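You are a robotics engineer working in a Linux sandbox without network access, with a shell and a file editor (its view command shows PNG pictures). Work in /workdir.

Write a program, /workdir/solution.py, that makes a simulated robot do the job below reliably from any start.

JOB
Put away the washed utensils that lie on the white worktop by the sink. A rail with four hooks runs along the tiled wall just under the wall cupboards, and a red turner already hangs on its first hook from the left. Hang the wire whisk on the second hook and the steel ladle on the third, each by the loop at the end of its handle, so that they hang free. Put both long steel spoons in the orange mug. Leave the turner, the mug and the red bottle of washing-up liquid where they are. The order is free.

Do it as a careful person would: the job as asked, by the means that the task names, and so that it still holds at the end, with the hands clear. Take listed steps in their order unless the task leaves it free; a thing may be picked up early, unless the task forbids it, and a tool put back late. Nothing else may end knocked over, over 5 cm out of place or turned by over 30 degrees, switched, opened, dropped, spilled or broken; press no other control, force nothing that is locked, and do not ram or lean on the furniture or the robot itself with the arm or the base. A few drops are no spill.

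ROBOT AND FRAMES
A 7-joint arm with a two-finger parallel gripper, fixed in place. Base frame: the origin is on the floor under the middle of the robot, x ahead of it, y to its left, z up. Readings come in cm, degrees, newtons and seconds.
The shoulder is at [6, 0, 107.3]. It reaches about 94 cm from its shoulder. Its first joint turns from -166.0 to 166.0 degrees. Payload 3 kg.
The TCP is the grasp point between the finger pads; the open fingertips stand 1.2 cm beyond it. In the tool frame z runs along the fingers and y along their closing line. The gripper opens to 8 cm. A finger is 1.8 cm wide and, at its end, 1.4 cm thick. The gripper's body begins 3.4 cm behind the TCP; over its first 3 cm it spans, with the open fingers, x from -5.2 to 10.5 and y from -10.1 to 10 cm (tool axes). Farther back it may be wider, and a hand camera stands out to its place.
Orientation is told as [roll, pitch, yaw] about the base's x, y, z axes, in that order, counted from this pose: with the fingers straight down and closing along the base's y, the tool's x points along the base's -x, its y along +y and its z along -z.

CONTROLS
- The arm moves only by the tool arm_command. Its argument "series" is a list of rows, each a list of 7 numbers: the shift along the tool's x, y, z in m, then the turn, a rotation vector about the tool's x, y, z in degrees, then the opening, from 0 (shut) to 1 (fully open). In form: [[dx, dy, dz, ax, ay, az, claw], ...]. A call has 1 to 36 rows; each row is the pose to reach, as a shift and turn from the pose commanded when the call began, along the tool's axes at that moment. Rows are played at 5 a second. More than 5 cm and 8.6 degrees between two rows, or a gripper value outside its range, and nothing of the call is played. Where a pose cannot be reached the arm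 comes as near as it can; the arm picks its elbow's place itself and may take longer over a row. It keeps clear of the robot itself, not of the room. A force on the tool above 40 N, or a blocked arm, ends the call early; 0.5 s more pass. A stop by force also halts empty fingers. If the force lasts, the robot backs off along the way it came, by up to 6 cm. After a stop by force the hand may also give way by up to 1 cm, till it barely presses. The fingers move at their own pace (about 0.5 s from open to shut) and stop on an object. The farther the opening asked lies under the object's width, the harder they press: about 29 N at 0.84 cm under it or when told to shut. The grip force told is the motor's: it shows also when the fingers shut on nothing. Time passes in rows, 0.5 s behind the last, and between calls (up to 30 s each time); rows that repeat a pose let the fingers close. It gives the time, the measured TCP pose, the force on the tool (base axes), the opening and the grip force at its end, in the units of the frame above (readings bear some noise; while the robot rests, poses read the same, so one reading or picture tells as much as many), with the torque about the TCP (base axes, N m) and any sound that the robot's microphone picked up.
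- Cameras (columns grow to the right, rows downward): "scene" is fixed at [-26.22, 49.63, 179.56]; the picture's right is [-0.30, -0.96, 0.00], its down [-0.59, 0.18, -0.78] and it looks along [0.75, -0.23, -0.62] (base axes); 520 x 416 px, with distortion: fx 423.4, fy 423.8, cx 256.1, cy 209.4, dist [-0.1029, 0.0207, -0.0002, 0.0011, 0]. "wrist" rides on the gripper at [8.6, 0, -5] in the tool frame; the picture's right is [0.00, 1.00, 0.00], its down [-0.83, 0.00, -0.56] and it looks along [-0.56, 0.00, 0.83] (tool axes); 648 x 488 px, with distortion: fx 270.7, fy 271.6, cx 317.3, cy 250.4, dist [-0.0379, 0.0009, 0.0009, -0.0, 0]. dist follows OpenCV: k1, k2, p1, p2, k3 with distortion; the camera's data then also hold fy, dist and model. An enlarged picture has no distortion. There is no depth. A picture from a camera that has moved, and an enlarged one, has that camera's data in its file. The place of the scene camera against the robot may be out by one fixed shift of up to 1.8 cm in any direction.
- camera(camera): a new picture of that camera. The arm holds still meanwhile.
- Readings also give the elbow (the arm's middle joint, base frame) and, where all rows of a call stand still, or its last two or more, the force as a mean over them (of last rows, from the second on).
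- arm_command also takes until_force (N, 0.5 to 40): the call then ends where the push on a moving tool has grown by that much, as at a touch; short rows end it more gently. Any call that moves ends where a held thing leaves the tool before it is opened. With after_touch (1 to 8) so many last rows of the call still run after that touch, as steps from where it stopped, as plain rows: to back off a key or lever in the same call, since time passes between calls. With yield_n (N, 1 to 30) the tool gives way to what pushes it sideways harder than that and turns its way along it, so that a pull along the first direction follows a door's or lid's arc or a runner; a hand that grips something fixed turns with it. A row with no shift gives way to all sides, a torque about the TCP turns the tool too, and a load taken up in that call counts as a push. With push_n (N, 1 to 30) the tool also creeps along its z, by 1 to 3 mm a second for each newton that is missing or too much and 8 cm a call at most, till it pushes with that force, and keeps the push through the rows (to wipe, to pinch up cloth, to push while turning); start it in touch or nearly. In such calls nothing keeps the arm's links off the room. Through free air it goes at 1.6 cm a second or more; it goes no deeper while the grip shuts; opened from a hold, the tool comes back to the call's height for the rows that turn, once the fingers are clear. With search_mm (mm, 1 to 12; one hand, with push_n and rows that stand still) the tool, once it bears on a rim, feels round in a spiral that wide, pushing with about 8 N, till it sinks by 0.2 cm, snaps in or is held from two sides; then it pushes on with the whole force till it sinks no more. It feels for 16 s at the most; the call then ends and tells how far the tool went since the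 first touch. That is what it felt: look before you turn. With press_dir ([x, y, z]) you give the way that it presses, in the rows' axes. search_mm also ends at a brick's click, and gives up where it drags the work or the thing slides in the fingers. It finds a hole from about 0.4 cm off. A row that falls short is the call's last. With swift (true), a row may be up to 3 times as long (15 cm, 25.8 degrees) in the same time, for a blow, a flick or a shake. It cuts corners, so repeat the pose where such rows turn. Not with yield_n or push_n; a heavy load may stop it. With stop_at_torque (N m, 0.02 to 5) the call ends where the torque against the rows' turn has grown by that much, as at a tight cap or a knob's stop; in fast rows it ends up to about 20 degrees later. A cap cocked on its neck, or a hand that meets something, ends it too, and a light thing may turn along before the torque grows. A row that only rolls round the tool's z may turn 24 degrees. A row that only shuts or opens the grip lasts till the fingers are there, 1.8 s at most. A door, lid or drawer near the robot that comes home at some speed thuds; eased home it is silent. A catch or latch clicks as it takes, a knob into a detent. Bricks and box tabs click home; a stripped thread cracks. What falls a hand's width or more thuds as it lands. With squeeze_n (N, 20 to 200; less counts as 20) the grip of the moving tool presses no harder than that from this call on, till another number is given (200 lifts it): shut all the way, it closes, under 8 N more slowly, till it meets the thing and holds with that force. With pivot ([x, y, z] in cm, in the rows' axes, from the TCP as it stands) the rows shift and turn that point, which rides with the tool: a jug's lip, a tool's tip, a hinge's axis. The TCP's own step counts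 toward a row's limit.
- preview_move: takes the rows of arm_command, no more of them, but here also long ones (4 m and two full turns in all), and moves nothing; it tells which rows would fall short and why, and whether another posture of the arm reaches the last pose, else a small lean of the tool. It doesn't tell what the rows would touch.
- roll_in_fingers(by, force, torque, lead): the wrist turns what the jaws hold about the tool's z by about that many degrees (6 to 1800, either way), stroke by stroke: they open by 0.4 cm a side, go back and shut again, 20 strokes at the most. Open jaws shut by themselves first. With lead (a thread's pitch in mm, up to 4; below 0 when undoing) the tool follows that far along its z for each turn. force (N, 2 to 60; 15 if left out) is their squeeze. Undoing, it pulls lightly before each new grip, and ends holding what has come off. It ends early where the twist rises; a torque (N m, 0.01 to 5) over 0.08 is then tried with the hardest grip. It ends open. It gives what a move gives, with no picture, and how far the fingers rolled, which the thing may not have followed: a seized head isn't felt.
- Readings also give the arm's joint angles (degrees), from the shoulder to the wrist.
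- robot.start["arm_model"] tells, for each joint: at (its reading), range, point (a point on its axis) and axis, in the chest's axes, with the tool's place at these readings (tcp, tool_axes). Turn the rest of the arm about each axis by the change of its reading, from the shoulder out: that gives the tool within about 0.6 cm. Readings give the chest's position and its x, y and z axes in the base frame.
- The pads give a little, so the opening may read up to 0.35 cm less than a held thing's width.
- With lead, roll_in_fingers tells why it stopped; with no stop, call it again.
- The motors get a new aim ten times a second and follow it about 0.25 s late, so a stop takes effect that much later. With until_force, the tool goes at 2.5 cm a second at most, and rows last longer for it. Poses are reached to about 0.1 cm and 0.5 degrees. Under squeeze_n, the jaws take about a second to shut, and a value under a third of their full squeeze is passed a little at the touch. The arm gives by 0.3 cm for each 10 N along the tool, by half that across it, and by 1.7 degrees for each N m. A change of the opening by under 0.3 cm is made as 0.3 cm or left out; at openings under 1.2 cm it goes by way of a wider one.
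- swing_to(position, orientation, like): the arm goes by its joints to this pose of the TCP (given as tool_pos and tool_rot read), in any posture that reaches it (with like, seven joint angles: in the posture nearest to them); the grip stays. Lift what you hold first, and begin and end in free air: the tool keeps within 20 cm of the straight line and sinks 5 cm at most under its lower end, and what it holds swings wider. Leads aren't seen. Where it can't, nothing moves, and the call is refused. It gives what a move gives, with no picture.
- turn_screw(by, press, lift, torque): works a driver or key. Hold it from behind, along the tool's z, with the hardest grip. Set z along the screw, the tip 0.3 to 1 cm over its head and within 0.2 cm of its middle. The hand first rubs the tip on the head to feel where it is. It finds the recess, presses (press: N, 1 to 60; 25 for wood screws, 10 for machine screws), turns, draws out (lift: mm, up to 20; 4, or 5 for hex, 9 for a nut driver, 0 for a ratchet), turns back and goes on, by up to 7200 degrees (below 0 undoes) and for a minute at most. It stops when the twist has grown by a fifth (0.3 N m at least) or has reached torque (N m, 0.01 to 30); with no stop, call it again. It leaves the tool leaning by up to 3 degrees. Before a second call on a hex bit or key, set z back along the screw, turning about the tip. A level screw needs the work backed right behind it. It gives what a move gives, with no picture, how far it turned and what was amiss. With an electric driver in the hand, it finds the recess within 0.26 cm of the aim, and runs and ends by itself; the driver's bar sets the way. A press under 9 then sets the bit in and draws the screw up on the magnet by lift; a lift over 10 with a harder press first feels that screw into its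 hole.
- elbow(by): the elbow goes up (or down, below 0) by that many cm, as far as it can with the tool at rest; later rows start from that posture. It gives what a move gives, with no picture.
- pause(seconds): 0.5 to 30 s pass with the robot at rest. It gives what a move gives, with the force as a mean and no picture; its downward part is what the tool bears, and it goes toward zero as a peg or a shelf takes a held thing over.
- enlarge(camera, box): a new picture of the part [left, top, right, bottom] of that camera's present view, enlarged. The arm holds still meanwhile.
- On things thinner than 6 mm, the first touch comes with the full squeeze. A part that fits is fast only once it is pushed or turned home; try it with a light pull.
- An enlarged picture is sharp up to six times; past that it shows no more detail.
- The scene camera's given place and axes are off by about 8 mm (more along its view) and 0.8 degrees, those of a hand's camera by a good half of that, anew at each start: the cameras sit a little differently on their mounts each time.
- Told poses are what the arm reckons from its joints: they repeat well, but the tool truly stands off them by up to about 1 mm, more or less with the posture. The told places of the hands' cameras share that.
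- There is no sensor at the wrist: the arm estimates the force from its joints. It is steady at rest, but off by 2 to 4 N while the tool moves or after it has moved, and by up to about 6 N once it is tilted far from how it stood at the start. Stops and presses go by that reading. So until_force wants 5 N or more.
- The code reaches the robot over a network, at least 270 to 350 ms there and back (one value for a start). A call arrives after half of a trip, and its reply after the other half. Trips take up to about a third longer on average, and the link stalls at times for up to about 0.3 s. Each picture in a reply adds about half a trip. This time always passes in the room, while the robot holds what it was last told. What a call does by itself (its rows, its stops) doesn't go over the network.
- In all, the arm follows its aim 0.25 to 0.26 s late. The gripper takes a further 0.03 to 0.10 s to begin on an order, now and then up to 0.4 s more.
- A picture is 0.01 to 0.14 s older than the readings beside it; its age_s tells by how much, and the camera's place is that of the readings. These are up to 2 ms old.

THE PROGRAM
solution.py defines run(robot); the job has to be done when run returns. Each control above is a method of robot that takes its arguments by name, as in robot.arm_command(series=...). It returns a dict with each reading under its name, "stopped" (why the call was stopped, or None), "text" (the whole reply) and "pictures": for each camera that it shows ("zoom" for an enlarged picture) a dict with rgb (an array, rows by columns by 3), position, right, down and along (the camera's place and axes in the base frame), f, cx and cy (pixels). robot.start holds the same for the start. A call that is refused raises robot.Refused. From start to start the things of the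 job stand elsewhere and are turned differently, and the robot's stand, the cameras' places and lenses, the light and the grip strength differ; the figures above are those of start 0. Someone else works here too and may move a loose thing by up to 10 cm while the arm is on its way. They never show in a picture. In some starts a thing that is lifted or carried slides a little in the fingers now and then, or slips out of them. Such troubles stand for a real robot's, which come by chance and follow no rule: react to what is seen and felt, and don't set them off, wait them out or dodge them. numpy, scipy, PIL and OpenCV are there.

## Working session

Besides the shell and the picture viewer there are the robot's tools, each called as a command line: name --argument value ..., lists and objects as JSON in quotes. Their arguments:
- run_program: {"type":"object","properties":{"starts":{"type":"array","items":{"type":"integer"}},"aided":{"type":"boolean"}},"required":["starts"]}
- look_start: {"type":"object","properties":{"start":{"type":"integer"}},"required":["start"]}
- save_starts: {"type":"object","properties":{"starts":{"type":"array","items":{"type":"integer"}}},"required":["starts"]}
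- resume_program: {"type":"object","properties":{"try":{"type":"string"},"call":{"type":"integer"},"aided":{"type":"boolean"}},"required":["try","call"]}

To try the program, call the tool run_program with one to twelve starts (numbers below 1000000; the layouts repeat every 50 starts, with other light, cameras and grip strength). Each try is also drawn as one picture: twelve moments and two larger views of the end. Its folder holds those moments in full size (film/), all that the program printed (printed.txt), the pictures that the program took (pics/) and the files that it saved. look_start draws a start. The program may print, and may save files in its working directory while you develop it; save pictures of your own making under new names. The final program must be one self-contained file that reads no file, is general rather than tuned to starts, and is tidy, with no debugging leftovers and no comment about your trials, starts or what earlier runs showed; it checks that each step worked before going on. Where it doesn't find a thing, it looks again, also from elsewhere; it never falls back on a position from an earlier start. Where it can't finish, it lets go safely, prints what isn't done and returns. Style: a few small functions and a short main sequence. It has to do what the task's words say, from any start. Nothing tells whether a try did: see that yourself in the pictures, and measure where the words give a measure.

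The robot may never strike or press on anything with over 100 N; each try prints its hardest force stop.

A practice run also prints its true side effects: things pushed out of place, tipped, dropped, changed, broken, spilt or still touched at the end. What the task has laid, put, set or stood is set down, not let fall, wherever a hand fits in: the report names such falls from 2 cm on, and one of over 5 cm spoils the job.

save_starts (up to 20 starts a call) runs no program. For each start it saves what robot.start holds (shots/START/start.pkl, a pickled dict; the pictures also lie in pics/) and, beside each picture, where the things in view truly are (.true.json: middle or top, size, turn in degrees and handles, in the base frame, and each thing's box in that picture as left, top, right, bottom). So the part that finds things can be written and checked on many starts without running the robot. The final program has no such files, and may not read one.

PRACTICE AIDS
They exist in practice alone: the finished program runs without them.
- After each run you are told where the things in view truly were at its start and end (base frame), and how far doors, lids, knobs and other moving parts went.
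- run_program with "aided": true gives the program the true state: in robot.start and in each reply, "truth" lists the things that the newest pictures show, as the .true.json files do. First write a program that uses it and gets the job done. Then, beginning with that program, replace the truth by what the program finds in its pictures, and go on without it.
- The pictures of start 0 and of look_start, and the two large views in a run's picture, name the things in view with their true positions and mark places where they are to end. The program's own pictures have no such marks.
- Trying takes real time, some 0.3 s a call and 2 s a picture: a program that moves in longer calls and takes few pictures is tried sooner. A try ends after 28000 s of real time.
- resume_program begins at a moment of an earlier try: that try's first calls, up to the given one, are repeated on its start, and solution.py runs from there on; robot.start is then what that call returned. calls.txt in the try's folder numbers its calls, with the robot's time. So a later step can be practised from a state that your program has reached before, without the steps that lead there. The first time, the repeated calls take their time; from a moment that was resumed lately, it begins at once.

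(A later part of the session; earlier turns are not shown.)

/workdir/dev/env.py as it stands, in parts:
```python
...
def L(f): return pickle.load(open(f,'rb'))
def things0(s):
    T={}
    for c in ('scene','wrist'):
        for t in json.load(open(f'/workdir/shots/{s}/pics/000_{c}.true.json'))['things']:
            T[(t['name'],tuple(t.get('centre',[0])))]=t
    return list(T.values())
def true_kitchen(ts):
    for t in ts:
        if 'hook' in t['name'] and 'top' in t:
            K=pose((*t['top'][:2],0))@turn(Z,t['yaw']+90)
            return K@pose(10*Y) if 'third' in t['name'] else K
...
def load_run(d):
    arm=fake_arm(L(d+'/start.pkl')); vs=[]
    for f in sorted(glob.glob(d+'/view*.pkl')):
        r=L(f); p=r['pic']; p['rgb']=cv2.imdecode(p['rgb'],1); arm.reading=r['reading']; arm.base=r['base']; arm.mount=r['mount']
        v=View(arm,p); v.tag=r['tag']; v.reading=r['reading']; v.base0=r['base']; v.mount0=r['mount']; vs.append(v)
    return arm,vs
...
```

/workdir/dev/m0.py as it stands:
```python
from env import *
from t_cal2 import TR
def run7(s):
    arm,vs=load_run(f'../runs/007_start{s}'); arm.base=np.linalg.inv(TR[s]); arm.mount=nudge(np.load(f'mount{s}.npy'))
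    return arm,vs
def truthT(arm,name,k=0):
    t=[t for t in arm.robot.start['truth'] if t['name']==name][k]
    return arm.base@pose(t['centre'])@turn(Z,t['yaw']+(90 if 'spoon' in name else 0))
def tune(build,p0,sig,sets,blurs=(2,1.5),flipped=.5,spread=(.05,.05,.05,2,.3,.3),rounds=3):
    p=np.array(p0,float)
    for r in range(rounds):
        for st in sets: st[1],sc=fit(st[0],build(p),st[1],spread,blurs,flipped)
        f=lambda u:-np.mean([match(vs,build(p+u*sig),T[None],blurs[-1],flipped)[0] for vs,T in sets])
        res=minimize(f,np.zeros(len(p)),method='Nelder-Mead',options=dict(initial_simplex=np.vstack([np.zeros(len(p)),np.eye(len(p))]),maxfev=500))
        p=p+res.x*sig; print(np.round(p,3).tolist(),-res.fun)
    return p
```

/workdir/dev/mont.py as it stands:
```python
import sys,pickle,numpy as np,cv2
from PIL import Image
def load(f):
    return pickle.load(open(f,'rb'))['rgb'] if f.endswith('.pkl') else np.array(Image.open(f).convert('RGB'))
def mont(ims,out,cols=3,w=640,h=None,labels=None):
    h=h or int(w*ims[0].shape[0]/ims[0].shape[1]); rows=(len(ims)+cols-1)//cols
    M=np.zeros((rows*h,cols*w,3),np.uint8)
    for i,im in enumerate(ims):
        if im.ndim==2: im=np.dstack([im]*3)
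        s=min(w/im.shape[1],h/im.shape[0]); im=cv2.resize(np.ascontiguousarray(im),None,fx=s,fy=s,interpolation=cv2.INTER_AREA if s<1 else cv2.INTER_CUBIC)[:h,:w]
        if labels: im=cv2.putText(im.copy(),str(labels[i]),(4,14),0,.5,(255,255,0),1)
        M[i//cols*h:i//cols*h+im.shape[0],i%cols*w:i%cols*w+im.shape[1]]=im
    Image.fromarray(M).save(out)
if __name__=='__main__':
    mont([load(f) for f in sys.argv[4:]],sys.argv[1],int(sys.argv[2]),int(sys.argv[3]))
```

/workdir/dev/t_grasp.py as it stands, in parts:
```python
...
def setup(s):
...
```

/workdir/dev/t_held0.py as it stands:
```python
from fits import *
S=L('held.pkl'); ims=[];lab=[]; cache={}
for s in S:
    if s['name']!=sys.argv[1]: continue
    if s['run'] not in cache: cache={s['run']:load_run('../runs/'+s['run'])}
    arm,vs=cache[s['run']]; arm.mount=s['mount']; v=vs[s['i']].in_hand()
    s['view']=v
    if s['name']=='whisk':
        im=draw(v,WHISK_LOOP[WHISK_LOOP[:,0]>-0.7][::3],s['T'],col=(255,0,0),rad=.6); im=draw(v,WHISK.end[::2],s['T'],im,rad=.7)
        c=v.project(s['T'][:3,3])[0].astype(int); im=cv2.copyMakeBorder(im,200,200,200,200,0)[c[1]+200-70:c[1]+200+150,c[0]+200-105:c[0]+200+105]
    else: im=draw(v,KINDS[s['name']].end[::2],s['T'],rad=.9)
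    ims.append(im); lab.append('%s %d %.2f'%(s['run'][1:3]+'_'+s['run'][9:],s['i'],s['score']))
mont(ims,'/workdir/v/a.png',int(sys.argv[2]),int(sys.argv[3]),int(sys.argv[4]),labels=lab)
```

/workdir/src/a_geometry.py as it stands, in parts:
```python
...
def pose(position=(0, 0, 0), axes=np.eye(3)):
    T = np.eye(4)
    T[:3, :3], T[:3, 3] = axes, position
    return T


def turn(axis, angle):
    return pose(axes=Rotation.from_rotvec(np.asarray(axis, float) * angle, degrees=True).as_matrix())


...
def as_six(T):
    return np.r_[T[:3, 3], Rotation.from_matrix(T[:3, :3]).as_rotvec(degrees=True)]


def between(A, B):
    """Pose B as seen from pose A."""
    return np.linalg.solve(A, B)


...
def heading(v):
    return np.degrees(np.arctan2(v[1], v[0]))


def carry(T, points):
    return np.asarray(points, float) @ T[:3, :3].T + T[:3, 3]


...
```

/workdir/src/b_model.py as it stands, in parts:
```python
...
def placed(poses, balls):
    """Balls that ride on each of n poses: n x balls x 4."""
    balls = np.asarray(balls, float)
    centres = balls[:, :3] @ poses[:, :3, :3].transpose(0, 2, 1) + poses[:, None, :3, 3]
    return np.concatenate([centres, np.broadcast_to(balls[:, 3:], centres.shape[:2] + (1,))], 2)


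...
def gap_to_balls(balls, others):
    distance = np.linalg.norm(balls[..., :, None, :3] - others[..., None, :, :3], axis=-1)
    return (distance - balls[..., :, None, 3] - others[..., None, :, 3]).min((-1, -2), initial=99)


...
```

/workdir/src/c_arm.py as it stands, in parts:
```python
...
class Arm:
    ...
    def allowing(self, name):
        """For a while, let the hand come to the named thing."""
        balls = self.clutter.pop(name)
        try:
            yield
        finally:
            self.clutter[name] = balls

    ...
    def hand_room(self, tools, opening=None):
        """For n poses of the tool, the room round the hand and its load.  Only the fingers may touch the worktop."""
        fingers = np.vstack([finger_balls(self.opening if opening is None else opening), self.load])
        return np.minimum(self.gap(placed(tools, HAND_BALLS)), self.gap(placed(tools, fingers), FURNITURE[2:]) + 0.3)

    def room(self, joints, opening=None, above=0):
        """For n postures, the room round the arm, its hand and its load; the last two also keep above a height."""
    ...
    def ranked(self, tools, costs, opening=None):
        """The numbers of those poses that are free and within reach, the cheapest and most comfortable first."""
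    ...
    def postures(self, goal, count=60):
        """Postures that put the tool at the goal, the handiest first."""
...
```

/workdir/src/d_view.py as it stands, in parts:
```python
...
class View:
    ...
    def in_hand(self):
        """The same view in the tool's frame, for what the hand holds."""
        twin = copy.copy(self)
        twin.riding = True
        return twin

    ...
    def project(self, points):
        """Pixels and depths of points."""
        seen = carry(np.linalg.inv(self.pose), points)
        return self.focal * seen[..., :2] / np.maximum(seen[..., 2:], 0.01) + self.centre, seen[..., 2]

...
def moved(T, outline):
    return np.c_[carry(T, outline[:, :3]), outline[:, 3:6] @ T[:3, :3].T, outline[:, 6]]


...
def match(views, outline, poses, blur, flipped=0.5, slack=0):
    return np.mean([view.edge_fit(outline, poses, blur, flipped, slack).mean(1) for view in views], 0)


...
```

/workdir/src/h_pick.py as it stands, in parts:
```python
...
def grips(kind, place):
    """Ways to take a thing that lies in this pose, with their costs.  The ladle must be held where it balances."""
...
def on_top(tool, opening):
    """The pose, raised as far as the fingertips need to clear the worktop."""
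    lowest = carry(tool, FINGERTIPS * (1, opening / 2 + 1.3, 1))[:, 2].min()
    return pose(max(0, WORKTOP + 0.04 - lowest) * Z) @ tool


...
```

View /workdir/v/a.png

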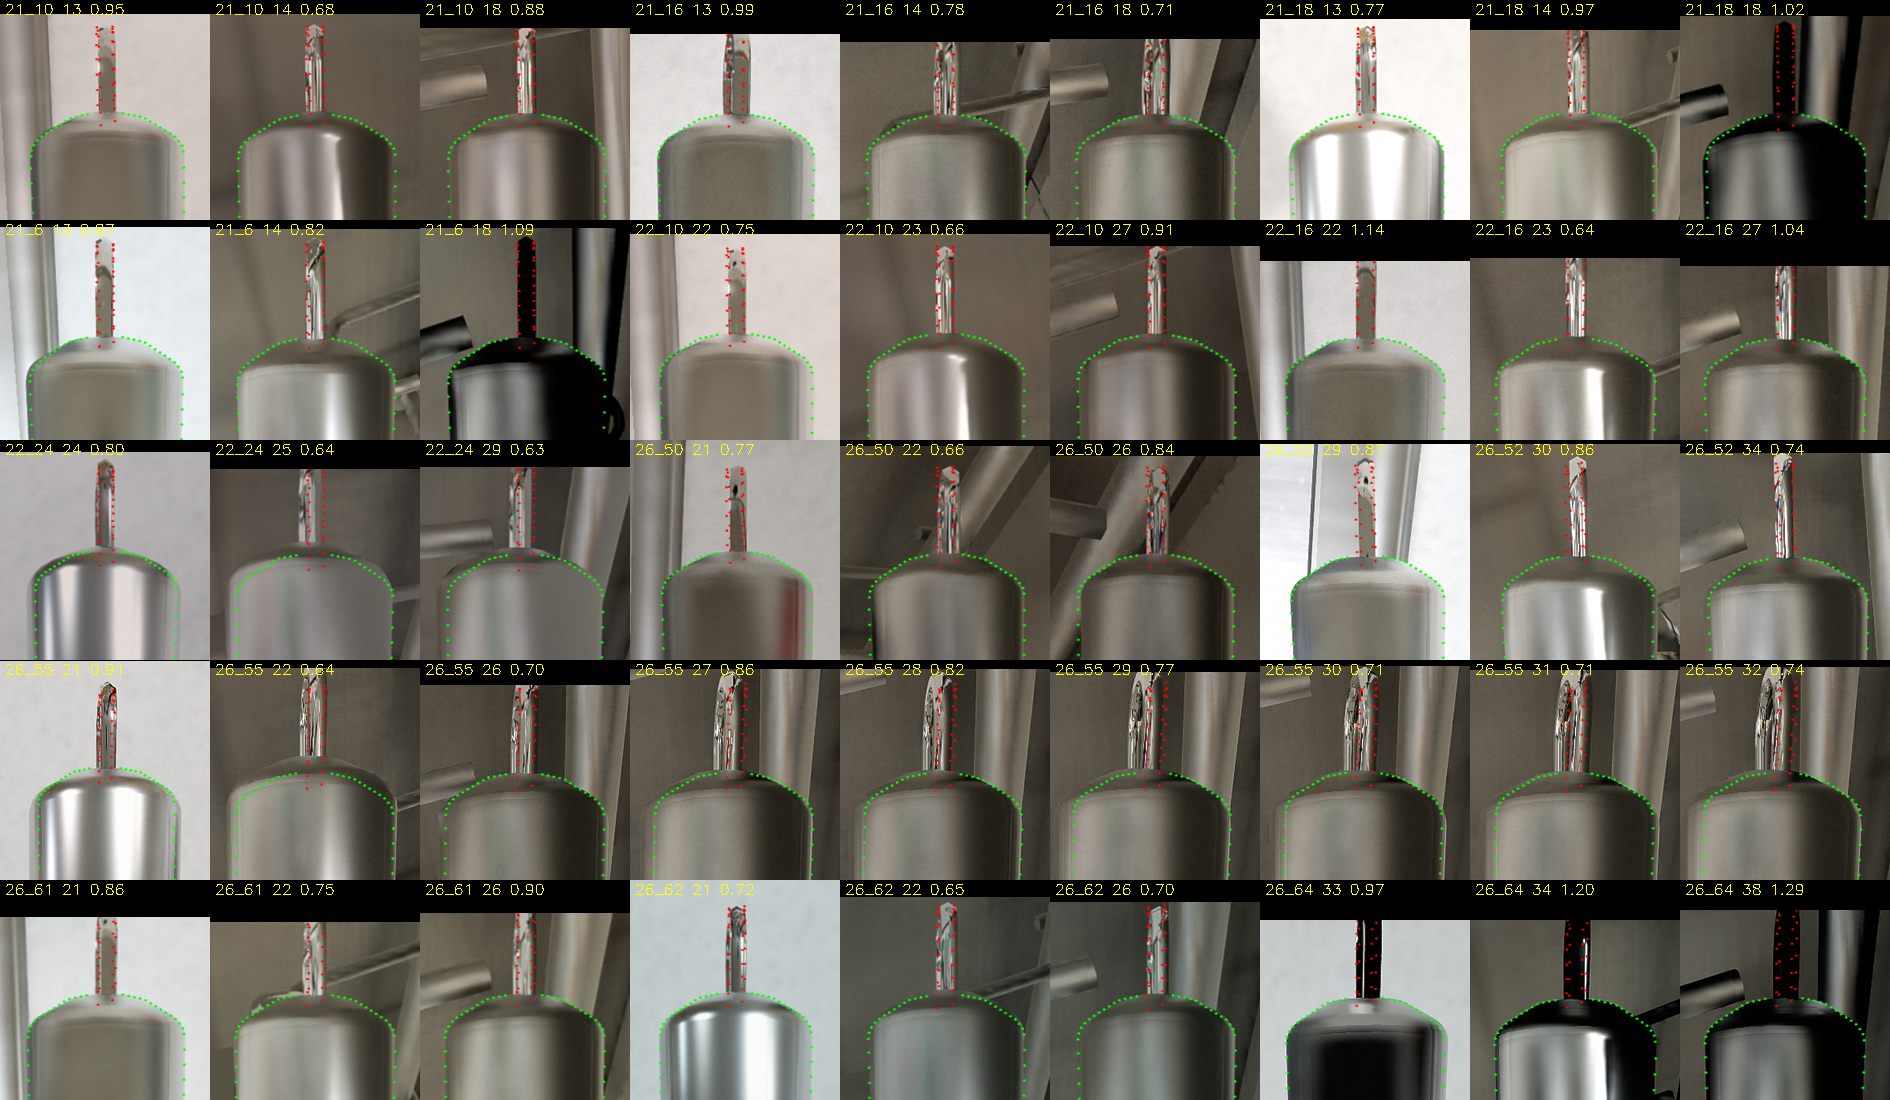

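```bash
cd /workdir/dev && cat > t_held1.py <<'EOF'
from fits import *
S=[s for s in L('held.pkl') if s['name']==sys.argv[1]]
cache={}
for s in S:
    if s['run'] not in cache: cache={s['run']:load_run('../runs/'+s['run'])}
    arm,vs=cache[s['run']]; a=copy.copy(arm); a.mount=s['mount']; v=vs[s['i']].in_hand(); v.arm=a; s['view']=v
kind=KINDS[sys.argv[1]]
def halo(view,outline,T):
    return max(match([view],outline+np.c_[np.zeros((len(outline),6)),d*np.sign(outline[:,6])],T[None],1.2,1)[0] for d in np.arange(.05,.22,.015))
if __name__=='__main__':
  for s in S:
    v=s['view']; held=s['T']; pinch=held@pose(np.linalg.inv(held)[:3,3]); outline=moved(between(pinch,held),kind.end)
    res=[]
    for pitch in (-6,-3,0,3,6):
        T,sc=fit([v],outline,pinch@turn(Y,pitch),(0.3*(kind is not LADLE),0.15,0.1,0,1.0,0.4),1.2,flipped=1,tries=2)
        e=carry(between(held,T@between(pinch,held)),0*X)
        res.append((round(e[2],1),round(e[0],1),round(sc,2),round(halo(v,outline,T),2)))
    res=sorted(set(res),key=lambda r:r[3]-r[2])
    print(s['run'][1:3]+'_'+s['run'][9:],s['i'],' | '.join('z%+.1f x%+.1f %.2f-%.2f'%r for r in res[:4]))
EOF
time python t_held1.py whisk
```

```text
21_10 13 z+0.1 x-0.0 1.08-0.42 | z+0.1 x-0.0 1.06-0.42 | z+0.0 x-0.0 1.06-0.42 | z+0.1 x-0.0 1.01-0.42
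21_10 14 z-0.5 x+0.1 0.79-0.47 | z-0.6 x+0.1 0.79-0.48 | z-0.6 x+0.1 0.77-0.48 | z-0.2 x+0.1 0.69-0.41
21_10 18 z-0.8 x+0.2 1.02-0.43 | z-0.8 x+0.2 1.00-0.43 | z-0.7 x+0.2 0.95-0.40 | z-0.7 x+0.2 0.95-0.46
21_16 13 z+0.1 x-0.0 1.18-0.52 | z+0.1 x-0.0 1.17-0.52 | z+0.1 x-0.0 1.12-0.51 | z+0.0 x-0.0 1.11-0.52
21_16 14 z-0.5 x+0.1 0.95-0.51 | z-0.6 x+0.1 0.94-0.54 | z-0.2 x+0.1 0.91-0.56 | z-0.1 x+0.0 0.85-0.52
21_16 18 z-0.3 x+0.1 0.88-0.21 | z-0.4 x+0.1 0.88-0.21 | z-0.1 x+0.0 0.78-0.13 | z-0.4 x+0.1 0.86-0.22
21_18 13 z+0.2 x-0.1 0.98-0.51 | z+0.2 x-0.1 0.99-0.53 | z-0.5 x+0.1 0.93-0.47 | z+0.3 x-0.1 0.95-0.50
21_18 14 z+0.0 x-0.0 0.99-0.49 | z+0.0 x-0.0 0.98-0.49 | z+0.3 x-0.1 0.82-0.34 | z-0.1 x+0.0 0.97-0.49
21_18 18 z+0.2 x-0.1 1.36-0.47 | z+0.1 x-0.0 1.36-0.47 | z+0.1 x-0.0 1.34-0.47 | z+0.2 x-0.1 1.32-0.47
21_6 13 z+0.2 x-0.0 1.18-0.49 | z+0.2 x-0.0 1.17-0.49 | z+0.2 x-0.0 1.16-0.49 | z+0.2 x-0.0 1.13-0.49
21_6 14 z+0.1 x-0.0 0.85-0.23 | z+0.1 x-0.0 0.82-0.22 | z-0.2 x+0.0 0.88-0.38 | z-0.2 x+0.0 0.86-0.38
21_6 18 z+0.0 x-0.0 1.11-0.41 | z-0.0 x+0.0 1.09-0.40 | z+0.1 x-0.0 1.09-0.41 | z+0.2 x-0.0 1.05-0.41
22_10 22 z+0.1 x-0.1 1.01-0.38 | z+0.1 x-0.1 1.00-0.37 | z+0.1 x-0.1 0.99-0.38 | z+0.2 x-0.1 0.95-0.36
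22_10 23 z-0.2 x+0.0 0.94-0.37 | z-0.2 x+0.0 0.93-0.37 | z-0.1 x+0.0 0.92-0.38 | z-0.2 x+0.1 0.88-0.37
22_10 27 z-0.1 x+0.0 1.06-0.31 | z-0.1 x+0.0 1.04-0.31 | z-0.8 x+0.2 1.05-0.36 | z-0.1 x+0.0 0.99-0.31
22_16 22 z+0.0 x-0.0 1.21-0.43 | z+0.0 x-0.0 1.20-0.43 | z+0.1 x-0.0 1.20-0.43 | z+0.1 x-0.0 1.15-0.42
22_16 23 z-0.0 x+0.0 0.74-0.16 | z+0.0 x+0.0 0.67-0.26 | z-0.3 x+0.1 0.77-0.45 | z-0.3 x+0.1 0.77-0.46
22_16 27 z-0.1 x+0.0 1.07-0.25 | z-0.1 x+0.0 1.06-0.26 | z-0.0 x+0.0 1.04-0.26 | z-0.1 x+0.0 1.02-0.26
22_24 24 z-0.3 x+0.2 0.84-0.42 | z-0.4 x+0.2 0.81-0.42 | z+0.4 x-0.2 0.86-0.47 | z+0.4 x-0.1 0.85-0.49
22_24 25 z+0.6 x-0.2 0.86-0.41 | z+0.6 x-0.1 0.86-0.41 | z+0.6 x-0.1 0.82-0.39 | z+0.6 x-0.1 0.84-0.41
22_24 29 z+0.7 x-0.2 0.81-0.32 | z+0.4 x-0.1 0.86-0.50 | z+0.4 x-0.1 0.85-0.49 | z+0.4 x-0.1 0.83-0.49
26_50 21 z+0.1 x-0.0 1.04-0.47 | z+0.1 x-0.0 1.03-0.48 | z-1.1 x+0.2 0.89-0.45 | z+0.4 x-0.1 0.85-0.42
26_50 22 z-0.6 x+0.2 0.98-0.37 | z-0.4 x+0.1 0.97-0.39 | z-0.4 x+0.1 0.94-0.38 | z-0.4 x+0.1 0.88-0.37
26_50 26 z-0.2 x+0.1 1.10-0.26 | z-0.2 x+0.1 1.08-0.26 | z-0.2 x+0.1 1.08-0.27 | z-0.1 x+0.0 1.04-0.26
26_52 29 z+0.1 x-0.0 1.15-0.38 | z+0.1 x-0.0 1.14-0.38 | z+0.1 x-0.0 1.13-0.39 | z+0.2 x-0.0 1.10-0.38
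26_52 30 z+0.0 x-0.0 0.87-0.39 | z+0.0 x-0.0 0.86-0.39 | z+0.1 x-0.0 0.83-0.38 | z-0.4 x+0.1 0.67-0.45
26_52 34 z-0.1 x+0.0 0.94-0.27 | z-0.2 x+0.0 0.93-0.28 | z-0.1 x+0.0 0.92-0.27 | z-0.1 x+0.0 0.87-0.28
26_55 21 z-0.0 x+0.0 0.94-0.44 | z-0.0 x+0.0 0.92-0.44 | z+0.3 x-0.2 0.92-0.58 | z+0.3 x-0.2 0.92-0.59
26_55 22 z+0.5 x-0.0 0.87-0.21 | z+0.7 x-0.1 0.89-0.25 | z+0.7 x-0.1 0.88-0.25 | z+0.3 x+0.1 0.83-0.47
26_55 26 z+0.6 x-0.3 0.96-0.26 | z+0.6 x-0.3 0.95-0.25 | z+0.6 x-0.3 0.93-0.26 | z+0.6 x-0.3 0.89-0.25
26_55 27 z+0.7 x-0.2 1.03-0.36 | z+0.6 x-0.2 1.02-0.36 | z+0.6 x-0.2 0.99-0.37 | z+0.5 x-0.2 0.90-0.29
26_55 28 z+0.8 x-0.3 0.94-0.24 | z+0.8 x-0.3 0.93-0.24 | z+0.6 x-0.2 0.97-0.42 | z+0.5 x-0.2 0.84-0.36
26_55 29 z+0.9 x-0.3 0.98-0.29 | z+0.9 x-0.3 0.95-0.31 | z+0.9 x-0.3 0.90-0.30 | z+0.3 x-0.1 0.85-0.39
26_55 30 z+0.9 x-0.4 0.95-0.31 | z+0.9 x-0.4 0.99-0.36 | z+0.8 x-0.3 0.91-0.39 | z+0.2 x-0.1 0.86-0.44
26_55 31 z+1.0 x-0.4 0.96-0.31 | z+1.0 x-0.4 0.94-0.32 | z+0.9 x-0.4 0.89-0.35 | z+0.7 x-0.3 0.81-0.35
26_55 32 z+1.0 x-0.4 1.01-0.25 | z+0.9 x-0.4 0.99-0.27 | z+0.9 x-0.4 0.86-0.24 | z+0.9 x-0.4 0.93-0.31
26_61 21 z+0.8 x-0.2 0.92-0.40 | z+0.1 x-0.0 1.01-0.52 | z+0.1 x-0.0 1.00-0.52 | z+0.1 x-0.0 0.98-0.50
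26_61 22 z+0.0 x-0.0 0.81-0.37 | z-0.3 x+0.1 0.88-0.48 | z+0.1 x-0.0 0.78-0.38 | z-0.3 x+0.1 0.89-0.49
26_61 26 z-0.1 x+0.0 0.93-0.22 | z+0.1 x-0.0 0.85-0.26 | z+0.0 x+0.0 0.90-0.31 | z-0.4 x+0.1 0.88-0.39
26_62 21 z+0.1 x-0.0 0.95-0.46 | z+0.1 x-0.0 0.94-0.46 | z+0.2 x-0.1 0.92-0.48 | z-0.2 x+0.0 0.85-0.58
26_62 22 z+0.0 x+0.0 0.69-0.20 | z-0.5 x+0.2 0.85-0.46 | z-0.5 x+0.2 0.84-0.46 | z-0.5 x+0.2 0.81-0.45
26_62 26 z-0.3 x+0.1 0.95-0.22 | z-0.2 x+0.1 0.93-0.22 | z-0.2 x+0.1 0.88-0.23 | z-0.6 x+0.2 0.97-0.35
26_64 33 z+0.2 x-0.0 1.32-0.61 | z+0.1 x-0.0 1.32-0.62 | z+0.1 x-0.0 1.30-0.62 | z+0.2 x-0.0 1.28-0.61
26_64 34 z-0.0 x+0.0 1.29-0.30 | z+0.0 x-0.0 1.27-0.30 | z+0.1 x-0.0 1.24-0.37 | z-0.2 x+0.0 1.25-0.56
26_64 38 z+0.0 x-0.0 1.31-0.42 | z-0.0 x+0.0 1.30-0.42 | z+0.0 x-0.0 1.29-0.41 | z+0.0 x-0.0 1.24-0.41
real	0m40.565s
user	0m40.706s
sys	0m0.650s
```

```bash
cd /workdir/dev && python t_held0.py ladle 7 270 203; sed -i 's/e=carry(between(held,T@between(pinch,held)),0\*X)/e=carry(between(held,T@between(pinch,held)),0*X); e[0]=as_six(between(pinch,T))[2] if kind is LADLE else e[0]/' t_held1.py; python t_held1.py ladle | cut -c1-100
```

```text
21_10 26 z+0.4 x-0.1 1.26-0.58 | z+0.6 x-0.1 1.24-0.56 | z+0.4 x-0.0 1.26-0.59 | z-0.0 x+0.1 1.22-0.
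21_10 27 z+0.6 x-0.2 0.84-0.34 | z+0.4 x-0.1 0.83-0.35 | z+0.6 x-0.2 0.81-0.33 | z-0.2 x+0.1 0.77-0.
21_16 26 z-0.3 x+0.0 1.30-0.54 | z+0.2 x-0.2 1.30-0.57 | z+0.3 x-0.2 1.27-0.57 | z-0.8 x+0.1 1.20-0.
21_16 27 z+0.7 x-0.3 0.76-0.35 | z+0.7 x-0.3 0.76-0.36 | z+0.0 x-0.0 0.76-0.39 | z-0.1 x+0.1 0.74-0.
21_18 26 z-1.6 x-0.3 0.97-0.48 | z-1.4 x-0.4 0.98-0.51 | z+0.6 x-0.2 0.97-0.50 | z+0.7 x-0.2 0.96-0.
21_6 26 z+0.6 x+0.1 1.03-0.52 | z+0.7 x+0.1 1.02-0.51 | z+0.7 x+0.1 1.00-0.50 | z+0.1 x+0.3 0.98-0.5
21_6 27 z-0.5 x+0.3 0.62-0.35 | z+0.1 x-0.1 0.68-0.41 | z+0.1 x-0.0 0.66-0.41 | z+0.5 x-0.1 0.56-0.4
21_6 28 z-0.2 x+0.1 0.68-0.29 | z+1.5 x-0.0 0.77-0.40 | z-0.2 x+0.1 0.64-0.29 | z+1.4 x+0.1 0.69-0.3
22_10 9 z-0.4 x-0.0 1.22-0.58 | z+0.1 x-0.1 1.24-0.60 | z+0.1 x-0.1 1.22-0.60 | z-0.4 x+0.0 1.17-0.5
22_10 10 z+0.3 x-0.3 0.76-0.30 | z+0.4 x-0.3 0.72-0.32 | z-0.3 x-0.1 0.71-0.42 | z-0.4 x-0.1 0.70-0.
22_10 11 z+0.9 x-0.3 0.82-0.36 | z+0.1 x-0.0 0.82-0.39 | z-0.0 x+0.0 0.80-0.38 | z+0.1 x-0.0 0.81-0.
22_16 9 z+0.2 x+0.1 0.97-0.46 | z+0.1 x+0.1 0.95-0.48 | z-2.2 x-0.3 0.90-0.43 | z+0.8 x-0.3 0.92-0.5
22_16 10 z+1.4 x-0.1 0.66-0.15 | z+0.3 x-0.1 0.61-0.40 | z-0.6 x+0.2 0.62-0.42 | z+0.0 x-0.0 0.64-0.
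22_16 11 z+0.0 x-0.0 0.70-0.28 | z+0.3 x-0.3 0.68-0.29 | z-0.4 x-0.1 0.68-0.30 | z-0.9 x+0.1 0.65-0.
22_24 11 z+0.3 x-0.3 1.05-0.46 | z-0.4 x-0.1 1.06-0.48 | z+0.3 x-0.3 1.02-0.47 | z+0.1 x-0.2 1.05-0.
22_24 12 z-0.4 x+0.1 1.03-0.30 | z+0.0 x-0.3 1.03-0.37 | z-0.1 x-0.3 1.04-0.39 | z-0.3 x+0.1 0.92-0.
22_24 13 z+0.6 x-0.2 0.98-0.51 | z+0.7 x-0.3 0.97-0.50 | z-0.4 x+0.0 0.98-0.60 | z-0.5 x+0.1 0.96-0.
26_50 9 z+0.3 x-0.3 1.25-0.59 | z+0.2 x-0.2 1.27-0.61 | z-0.2 x-0.1 1.22-0.62 | z-0.2 x-0.1 1.20-0.6
26_50 10 z-0.0 x-0.0 0.73-0.29 | z+0.1 x-0.1 0.71-0.31 | z+0.1 x-0.1 0.67-0.34 | z-0.4 x+0.0 0.72-0.
26_50 11 z+0.0 x-0.0 0.88-0.21 | z+0.0 x-0.0 0.86-0.20 | z+0.2 x-0.1 0.80-0.19 | z-0.9 x+0.1 0.76-0.
26_52 17 z-0.2 x+0.1 1.11-0.50 | z+0.4 x-0.2 1.03-0.59 | z+0.5 x-0.2 1.01-0.60 | z-0.7 x-0.1 0.52-1.
26_52 18 z-0.7 x+0.4 0.61-0.27 | z+0.0 x-0.0 0.65-0.38 | z+0.1 x-0.1 0.64-0.38 | z+0.3 x-0.2 0.58-0.
26_52 19 z+0.7 x-0.0 0.67-0.33 | z+0.0 x-0.0 0.71-0.39 | z+0.0 x-0.0 0.70-0.39 | z-0.0 x+0.0 0.69-0.
26_55 9 z+0.0 x-0.1 1.08-0.48 | z+0.3 x-0.3 1.07-0.48 | z+0.4 x-0.3 1.08-0.49 | z+0.4 x-0.3 1.07-0.5
26_55 10 z+0.2 x-0.0 0.82-0.38 | z+0.4 x-0.1 0.81-0.40 | z+0.9 x-0.3 0.78-0.42 | z-0.4 x+0.1 0.74-0.
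26_55 11 z+0.7 x-0.0 0.83-0.40 | z+0.6 x+0.0 0.82-0.41 | z-0.3 x+0.1 0.72-0.54 | z-0.1 x+0.0 0.76-0.
26_61 9 z+0.4 x+0.0 1.12-0.49 | z+0.9 x-0.2 1.04-0.49 | z+0.3 x+0.1 1.02-0.49 | z+0.4 x-0.3 0.89-0.6
26_61 10 z+0.4 x-0.1 0.77-0.42 | z+0.5 x-0.1 0.76-0.49 | z-0.0 x+0.0 0.79-0.61 | z-0.5 x+0.1 0.76-0.
26_61 11 z+0.0 x+0.0 0.71-0.40 | z+0.5 x-0.2 0.67-0.37 | z+0.4 x-0.2 0.70-0.40 | z-0.0 x+0.0 0.70-0.
26_62 9 z-0.3 x-0.0 1.24-0.56 | z-0.4 x-0.0 1.24-0.57 | z+0.4 x-0.2 1.22-0.56 | z+0.4 x-0.2 1.19-0.5
26_62 10 z+0.4 x-0.2 0.85-0.22 | z+0.4 x-0.2 0.83-0.22 | z+0.4 x-0.2 0.82-0.22 | z-1.4 x+0.1 0.85-0.
26_62 11 z+0.9 x-0.0 0.78-0.22 | z+0.9 x-0.0 0.77-0.22 | z+0.4 x+0.0 0.68-0.47 | z+0.1 x-0.0 0.75-0.
26_64 58 z+0.1 x-0.1 1.29-0.55 | z+0.1 x-0.1 1.27-0.55 | z+0.0 x-0.1 1.26-0.55 | z+0.2 x-0.2 1.23-0.
26_64 59 z+0.1 x-0.0 0.82-0.35 | z+0.2 x-0.1 0.83-0.40 | z-0.6 x+0.1 0.78-0.50 | z+0.7 x-0.6 0.84-0.
26_64 60 z+0.6 x-0.2 1.20-0.33 | z+0.5 x-0.1 1.19-0.33 | z+0.6 x-0.2 1.18-0.34 | z-0.1 x+0.0 1.10-0.
```

View /workdir/v/a.png

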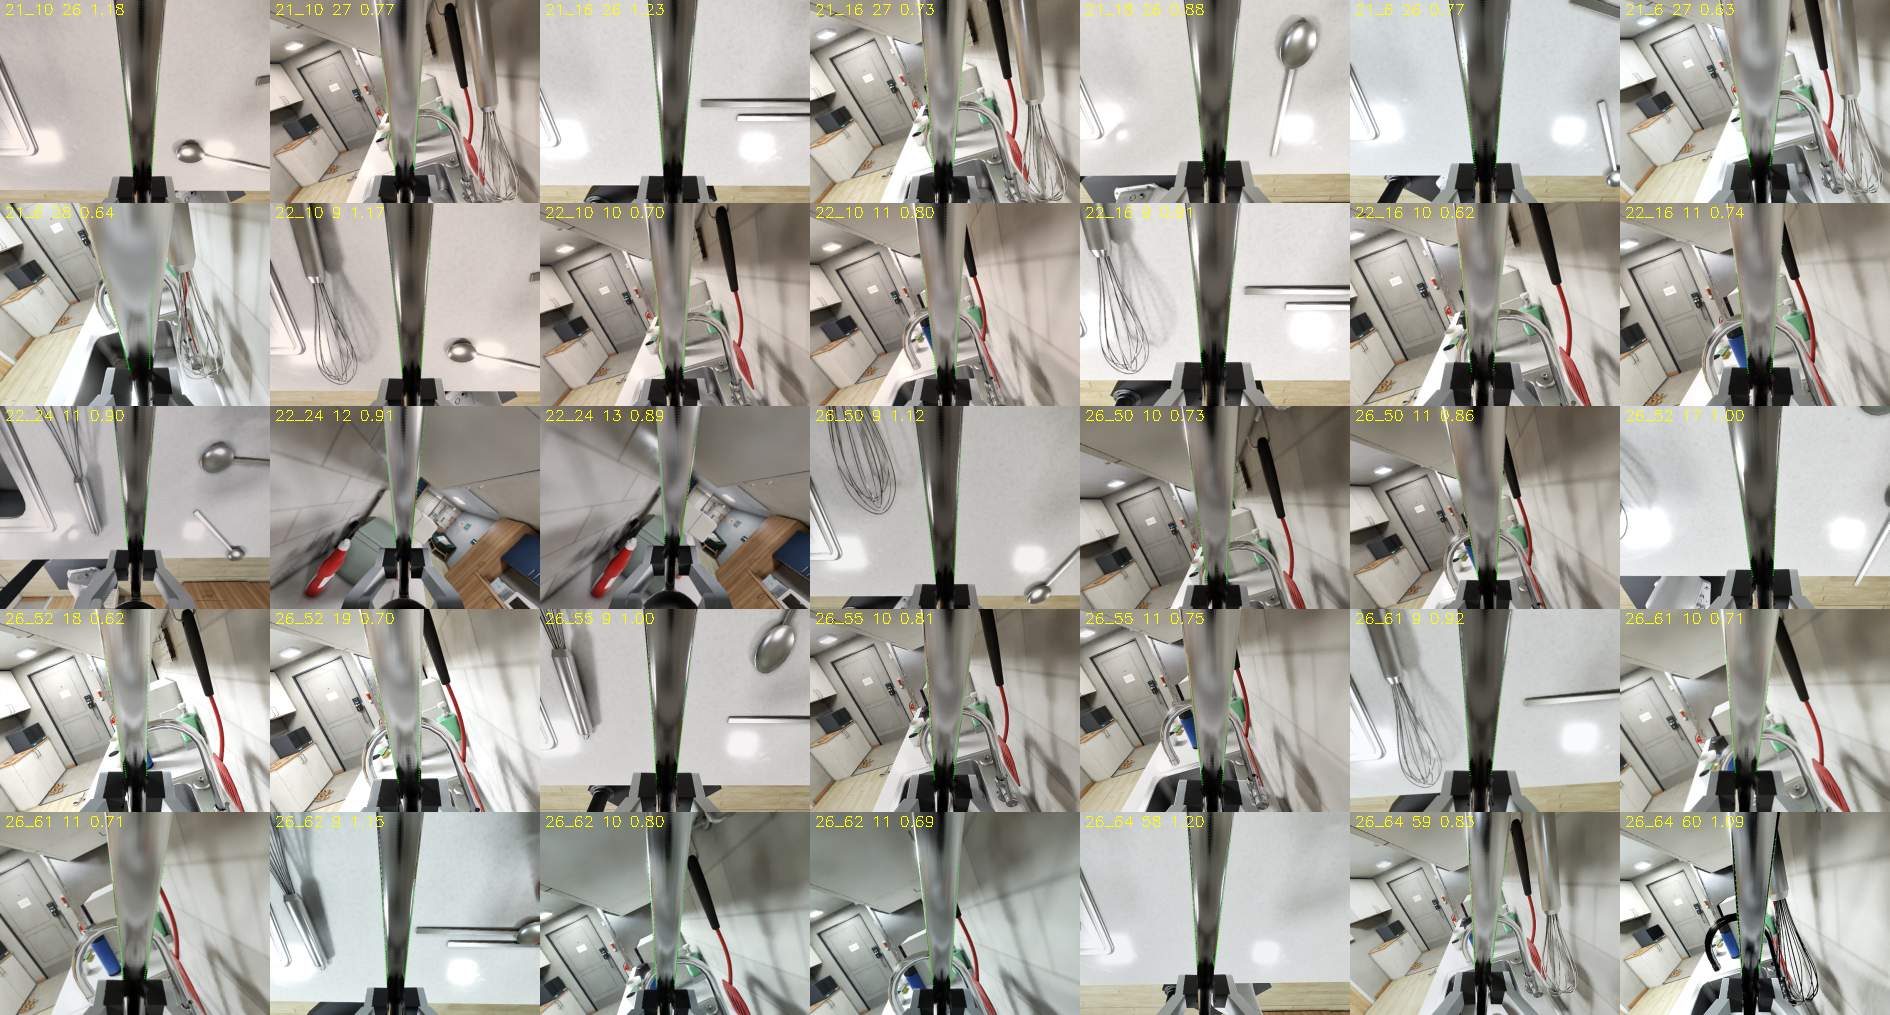

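```bash
cd /workdir/dev && grep -h "stands\|hangs" ../runs/026*/log.txt | awk '{print $2,$3,$4}' | tr '\n' ';' | cut -c1-1200; echo; cat t_grasp.py | head -30; cat > t_lad.py <<'EOF'
from t_grasp import *
arm,P=setup(14)
print({k:as_six(v) for k,v in P.items()})
name='ladle'; kind=LADLE; place=P[name]
with arm.allowing(name):
    for cost,hold in grips(kind,place):
        t=on_top(place@hold,kind.opening)
        js=arm.postures(t)
        print(cost,arm.hand_room(t[None],kind.opening),arm.ranked([t],np.zeros(1),kind.opening),len(js),arm.room(js,kind.opening).max() if len(js) else None,{k:round(float(gap_to_balls(placed(t[None],HAND_BALLS),b)[0]),1) for k,b in arm.clutter.items() if 'hook' not in k})
EOF
python t_lad.py
```

```text
hangs ladle 0.77;hangs whisk 0.79;stands 1.14 -137.39;stands 1.05 -139.58;hangs ladle 0.65;hangs whisk 0.74;stands 1.03 -61.73;stands 1.15 -56.90;hangs ladle 0.67;hangs whisk 0.69;stands 1.07 -56.92;hangs ladle 0.69;stands 1.03 -78.19;stands 1.12 -77.13;hangs ladle 0.76;hangs whisk 0.73;stands 1.00 -61.05;stands 1.13 -52.09;hangs ladle 0.74;hangs whisk 0.69;stands 0.98 0.68;stands 0.71 -0.20;hangs whisk 0.98;stands 0.41 159.03;stands 0.63 97.58;stands 1.31 87.38;hangs ladle 0.74;

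from t_find import *
B=L('bases.pkl')
def setup(s):
    arm=fake_arm(L(f'/workdir/shots/{s}/start.pkl')); arm.base=B[s]; P={}; ts=things0(s); K=true_kitchen(ts)
    if K is not None: arm.base=np.linalg.inv(K)
    for t in ts:
        if t['name'] in KINDS:
            n=t['name'] if 'spoon' not in t['name'] else 'first spoon' if 'first spoon' not in P else 'second spoon'
            k=KINDS[t['name']][0]; T=truth_pose(arm.base,t); T[2,3]=k.height; P[n]=T@k.lying
        if t['name']=='mug': P['mug']=arm.base@pose((*t['centre'][:2],100.2))@turn(Z,t['yaw'])@pose((-1.95,0,0))
    KK={"mug": MUG, "ladle": LADLE, "first spoon": SPOON, "second spoon": SPOON, "whisk": WHISK}
    arm.clutter={n:carry_balls(T,KK[n].balls) for n,T in P.items()}
    return arm,P
if __name__=='__main__':
  for s in range(40):
    arm,P=setup(s); out=f'{s} {len(P)}'
    for n in ('first spoon','second spoon'):
        if n not in P: continue
        own=arm.clutter.pop(n); other=[k for k in arm.clutter if 'spoon' in k]
        for k in ('whisk','ladle'): arm.clutter.pop(k,None)
        res=[]
        for yaws in ((0,),(-20,20)):
            tools=np.array([P[n]@pose((-d,0,0))@turn(Z,yw)@turn(X,180)@turn(Y,90-b)@pose((0,0,-.9)) for d in (2.5,4,5.5,7) for b in (90,100) for yw in yaws])
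            res.append(arm.hand_room(tools,2.2).max())
        arm.clutter[n]=own; out+=' | %s yaw %4.0f room %.1f %.1f'%(P[n][:2,3],heading(P[n][:3,0]),*res)+(' <<<' if res[0]<.5 else '')
    print(out)
{'first spoon': array([-33.73, -41.41,  91.3 ,  -0.94,   0.94,  90.2 ]), 'mug': array([-44.93, -78.14, 100.2 ,   0.  ,   0.  , 154.21]), 'whisk': array([-13.27, -14.86,  91.98,   0.06,   4.1 ,  -1.79]), 'ladle': array([-22.28, -23.39,  92.6 ,   0.01,  -5.3 ,   0.21]), 'second spoon': array([-53.98, -37.24,  91.3 ,  -1.14,   0.81, 109.2 ])}
2.6 [-1.23] [] 30 -1.227186918598694 {'first spoon': 10.7, 'mug': 40.4, 'whisk': -1.2, 'second spoon': 13.8}
1.0 [-1.37] [] 30 -1.3744258487764118 {'first spoon': 10.2, 'mug': 40.4, 'whisk': -1.4, 'second spoon': 14.8}
2.6 [-1.08] [] 30 -1.0829742723118199 {'first spoon': 10.0, 'mug': 40.7, 'whisk': -1.1, 'second spoon': 15.6}
3.8 [-1.14] [] 36 -1.1406953670621118 {'first spoon': 10.4, 'mug': 40.4, 'whisk': -1.1, 'second spoon': 14.2}
2.2 [-1.46] [] 32 -1.4648803044816687 {'first spoon': 10.0, 'mug': 40.6, 'whisk': -1.5, 'second spoon': 15.2}
3.8 [-1.34] [] 41 -1.339076674108537 {'first spoon': 9.8, 'mug': 40.9, 'whisk': -1.3, 'second spoon': 16.2}
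1.6 [-1.24] [] 38 -1.23780534056757 {'first spoon': 11.2, 'mug': 40.3, 'whisk': -1.2, 'second spoon': 12.9}
0.0 [-1.1] [] 32 -1.1030589553359493 {'first spoon': 10.6, 'mug': 40.3, 'whisk': -1.1, 'second spoon': 13.9}
1.6 [-0.58] [] 36 -0.5800372899024837 {'first spoon': 10.3, 'mug': 40.6, 'whisk': -0.6, 'second spoon': 15.0}
2.8 [-1.28] [] 32 -1.2824307430228168 {'first spoon': 10.9, 'mug': 40.2, 'whisk': -1.3, 'second spoon': 13.3}
1.2 [-1.32] [] 36 -1.3213993692263357 {'first spoon': 10.4, 'mug': 40.4, 'whisk': -1.3, 'second spoon': 14.3}
2.8 [-0.93] [] 30 -0.9283773904580115 {'first spoon': 10.1, 'mug': 40.7, 'whisk': -0.9, 'second spoon': 15.4}
```

```bash
cd /workdir/dev && python - <<'EOF'
from env import *
seen={}
for d in sorted(glob.glob('../runs/025*')):
    for f in sorted(glob.glob(d+'/view*.pkl')):
        r=L(f)
        for t in r['reading'].get('truth',[]):
            if not any(k in t['name'] for k in('spoon','whisk','ladle','mug','hook','key')) and (d,t['name']) not in seen:
                seen[d,t['name']]=1
                if d.endswith('4') or 'dryer' in t['name']: print(d[-3:],{k:(carry(r['base'],v).round(1) if k in('centre','top') else v) for k,v in t.items() if k not in('box',)})
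ims=[]
def boxes(v,B):
    im=v.rgb.copy()
    for b in B:
        b=np.clip(b,(-70,-100,91),(5,60,160)); c=np.array(list(itertools.product(*b.T)))
        for i in range(8):
            for j in (1,2,4):
                if i&j==0:
                    P=np.linspace(c[i],c[i|j],30); p,dp=v.project(P)
                    for a,e,dd in zip(p,p[1:],dp):
                        if dd>3 and np.abs(a).max()<2000: cv2.line(im,tuple((a*16).astype(int)),tuple((e*16).astype(int)),(255,0,255),1,cv2.LINE_AA,4)
    return im
for r,ids in (('026_start62',(3,4)),('026_start52',(3,)),('026_start61',(3,))):
    arm,vs=load_run('../runs/'+r)
    for i in ids:
        arm.base,arm.mount=vs[6].base0,vs[6].mount0; ims.append(boxes(vs[i],FURNITURE[12:18]))
mont(ims,'/workdir/v/a.png',2,800,602)
EOF
```

```text
t13 {'name': 'waste dryer lid', 'centre': array([-13.9, -55.3, 113.8]), 'handles': [[75.1, 10.0, 113.7]], 'moves': 'turns', 'axis': [-0.71, 0.71, 0.0], 'pivot': [92.2, 27.2, 111.3], 'now': -0.0, 'shut_open': [0.0, 95.0]}
t13 {'name': 'food waste dryer', 'centre': array([-13.7, -55.2, 101. ]), 'size': [22.0, 22.0, 20.0], 'yaw': -45.0, 'tilt': 0, 'foot_top_z': [91.0, 111.0]}
rt4 {'name': 'waste dryer lid', 'centre': array([-14.1, -55.4, 113.8]), 'handles': [[75.1, 17.1, 113.7]], 'moves': 'turns', 'axis': [-0.71, 0.71, 0.0], 'pivot': [92.2, 34.2, 111.3], 'now': -0.0, 'shut_open': [0.0, 95.0]}
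rt4 {'name': 'washing-up liquid', 'centre': array([ -3.9, -37.3, 102.2]), 'size': [7.8, 5.0, 22.5], 'yaw': -45.0, 'tilt': 0, 'foot_top_z': [91.0, 113.5]}
rt4 {'name': 'turner', 'centre': array([ -0.7,  10.7, 126.6]), 'size': [32.7, 7.7, 1.9], 'yaw': -135.0, 'tilt': 92, 'foot_top_z': [110.3, 143.0], 'handles': [[47.2, 82.5, 137.2]]}
rt4 {'name': 'purifier temperature dial', 'centre': array([-37.4, -73.9, 122.5]), 'handles': [[80.4, -3.7, 122.5]], 'moves': 'turns', 'axis': [0.71, 0.71, 0.0], 'pivot': [81.2, -3.0, 122.5], 'now': -0.0, 'shut_open': [0.0, 120.0]}
rt4 {'name': 'food waste dryer', 'centre': array([-13.6, -55.5, 101. ]), 'size': [22.0, 22.0, 20.0], 'yaw': -45.0, 'tilt': 0, 'foot_top_z': [91.0, 111.0]}
rt4 {'name': 'food waste dryer plug', 'centre': array([  4.5, -58.5, 107. ]), 'size': [3.6, 4.0, 4.3], 'yaw': -45.0, 'tilt': 90, 'foot_top_z': [105.0, 109.0]}
rt9 {'name': 'waste dryer lid', 'centre': array([-13.9, -55.9, 113.8]), 'handles': [[60.9, 17.1, 113.7]], 'moves': 'turns', 'axis': [-0.71, 0.71, 0.0], 'pivot': [78.1, 34.2, 111.3], 'now': -0.0, 'shut_open': [0.0, 95.0]}
rt9 {'name': 'food waste dryer', 'centre': array([-13.6, -55.9, 101. ]), 'size': [22.0, 22.0, 20.0], 'yaw': -45.0, 'tilt': 0, 'foot_top_z': [91.0, 111.0]}
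```

View /workdir/v/a.png

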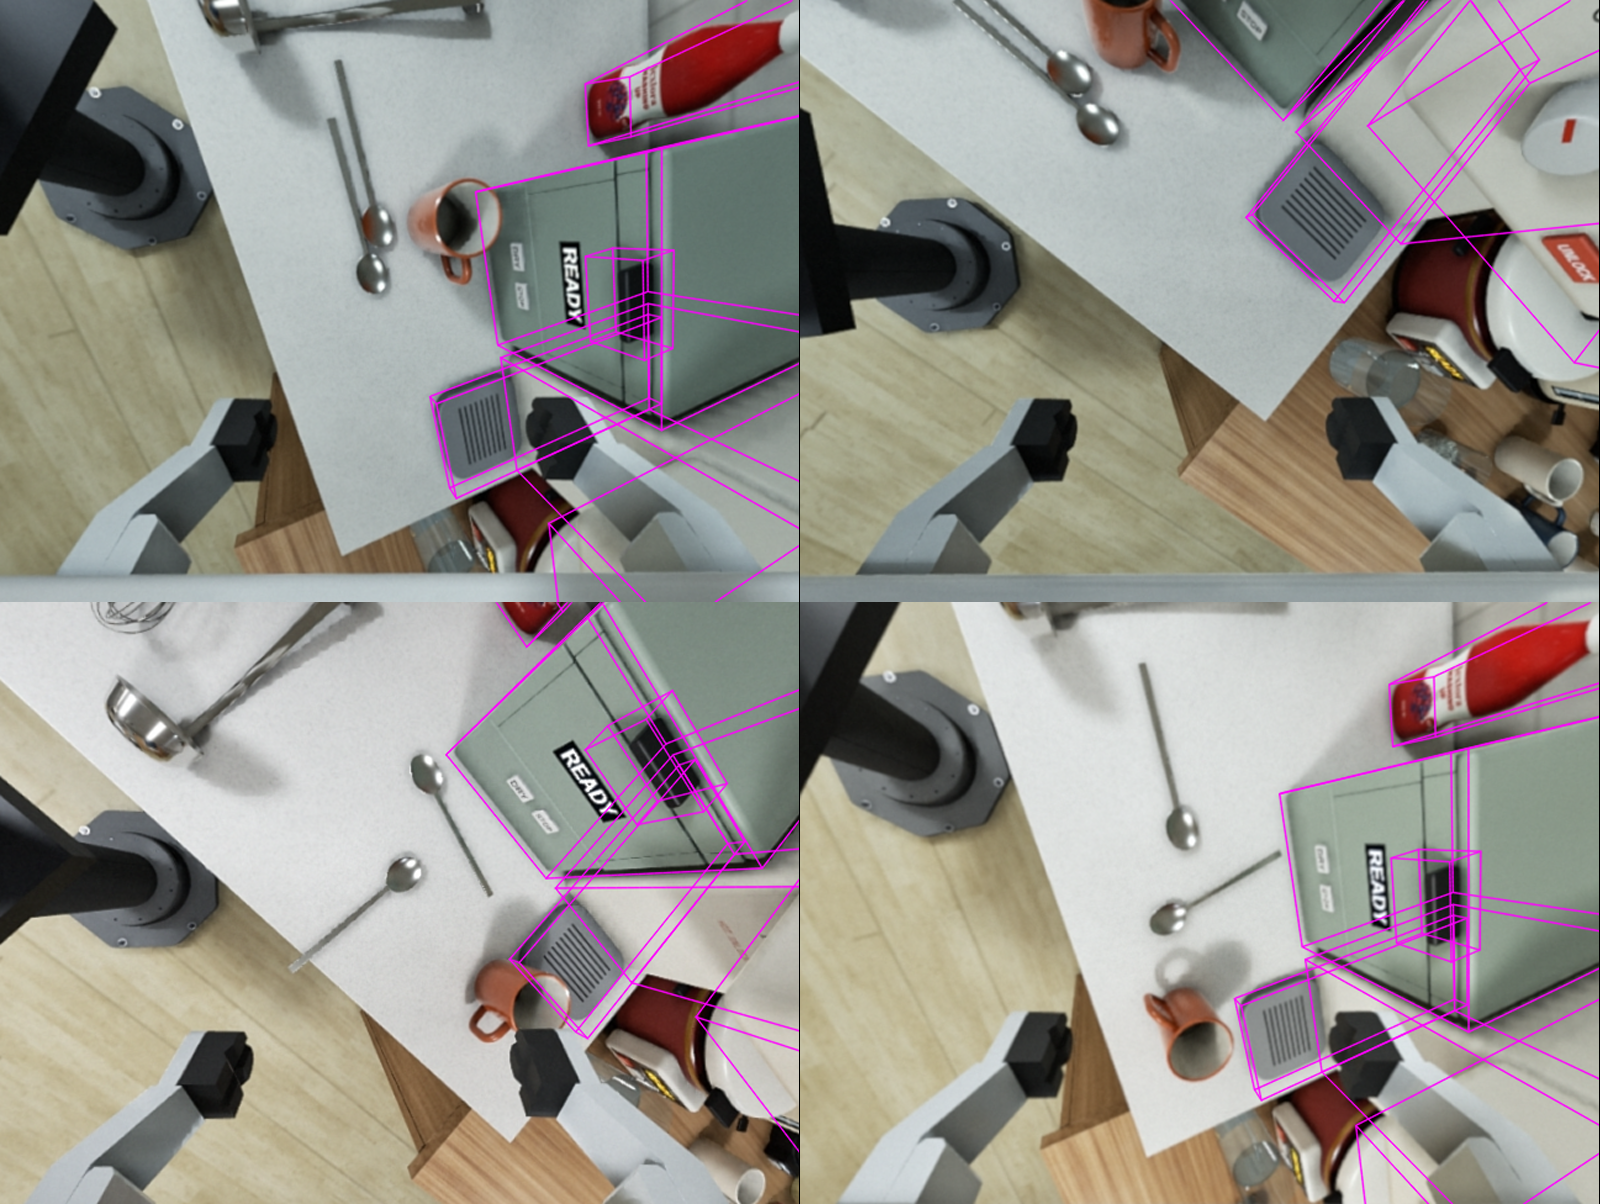

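```bash
cd /workdir/dev && python - <<'EOF'
from env import *
from t_find import B
E=[]
for d in sorted(glob.glob('../runs/02[1-6]*')):
    s=int(d.split('start')[1])%50
    K=true_kitchen(things0(s))
    fs=sorted(glob.glob(d+'/view*.pkl'))
    rs=[L(f) for f in fs[:12]]
    if K is None:
        for f in fs:
            K=true_kitchen(L(f)['reading'].get('truth',[]))
            if K is not None: break
    if K is None: continue
    r=[r for r in rs if r['tag'] not in('survey','get_bearings')][0]
    Eb=r['base']@K
    print(d[8:],carry(Eb,[(0,0,0),(-25,-55,0)])[:,:2].ravel()-(0,0,-25,-55),'%.2f'%heading(Eb[:3,0]),as_six(r['mount']))
EOF
```

```text
Traceback (most recent call last):
  File "<stdin>", line 2, in <module>
ImportError: cannot import name 'B' from 't_find' (/workdir/dev/t_find.py)
```

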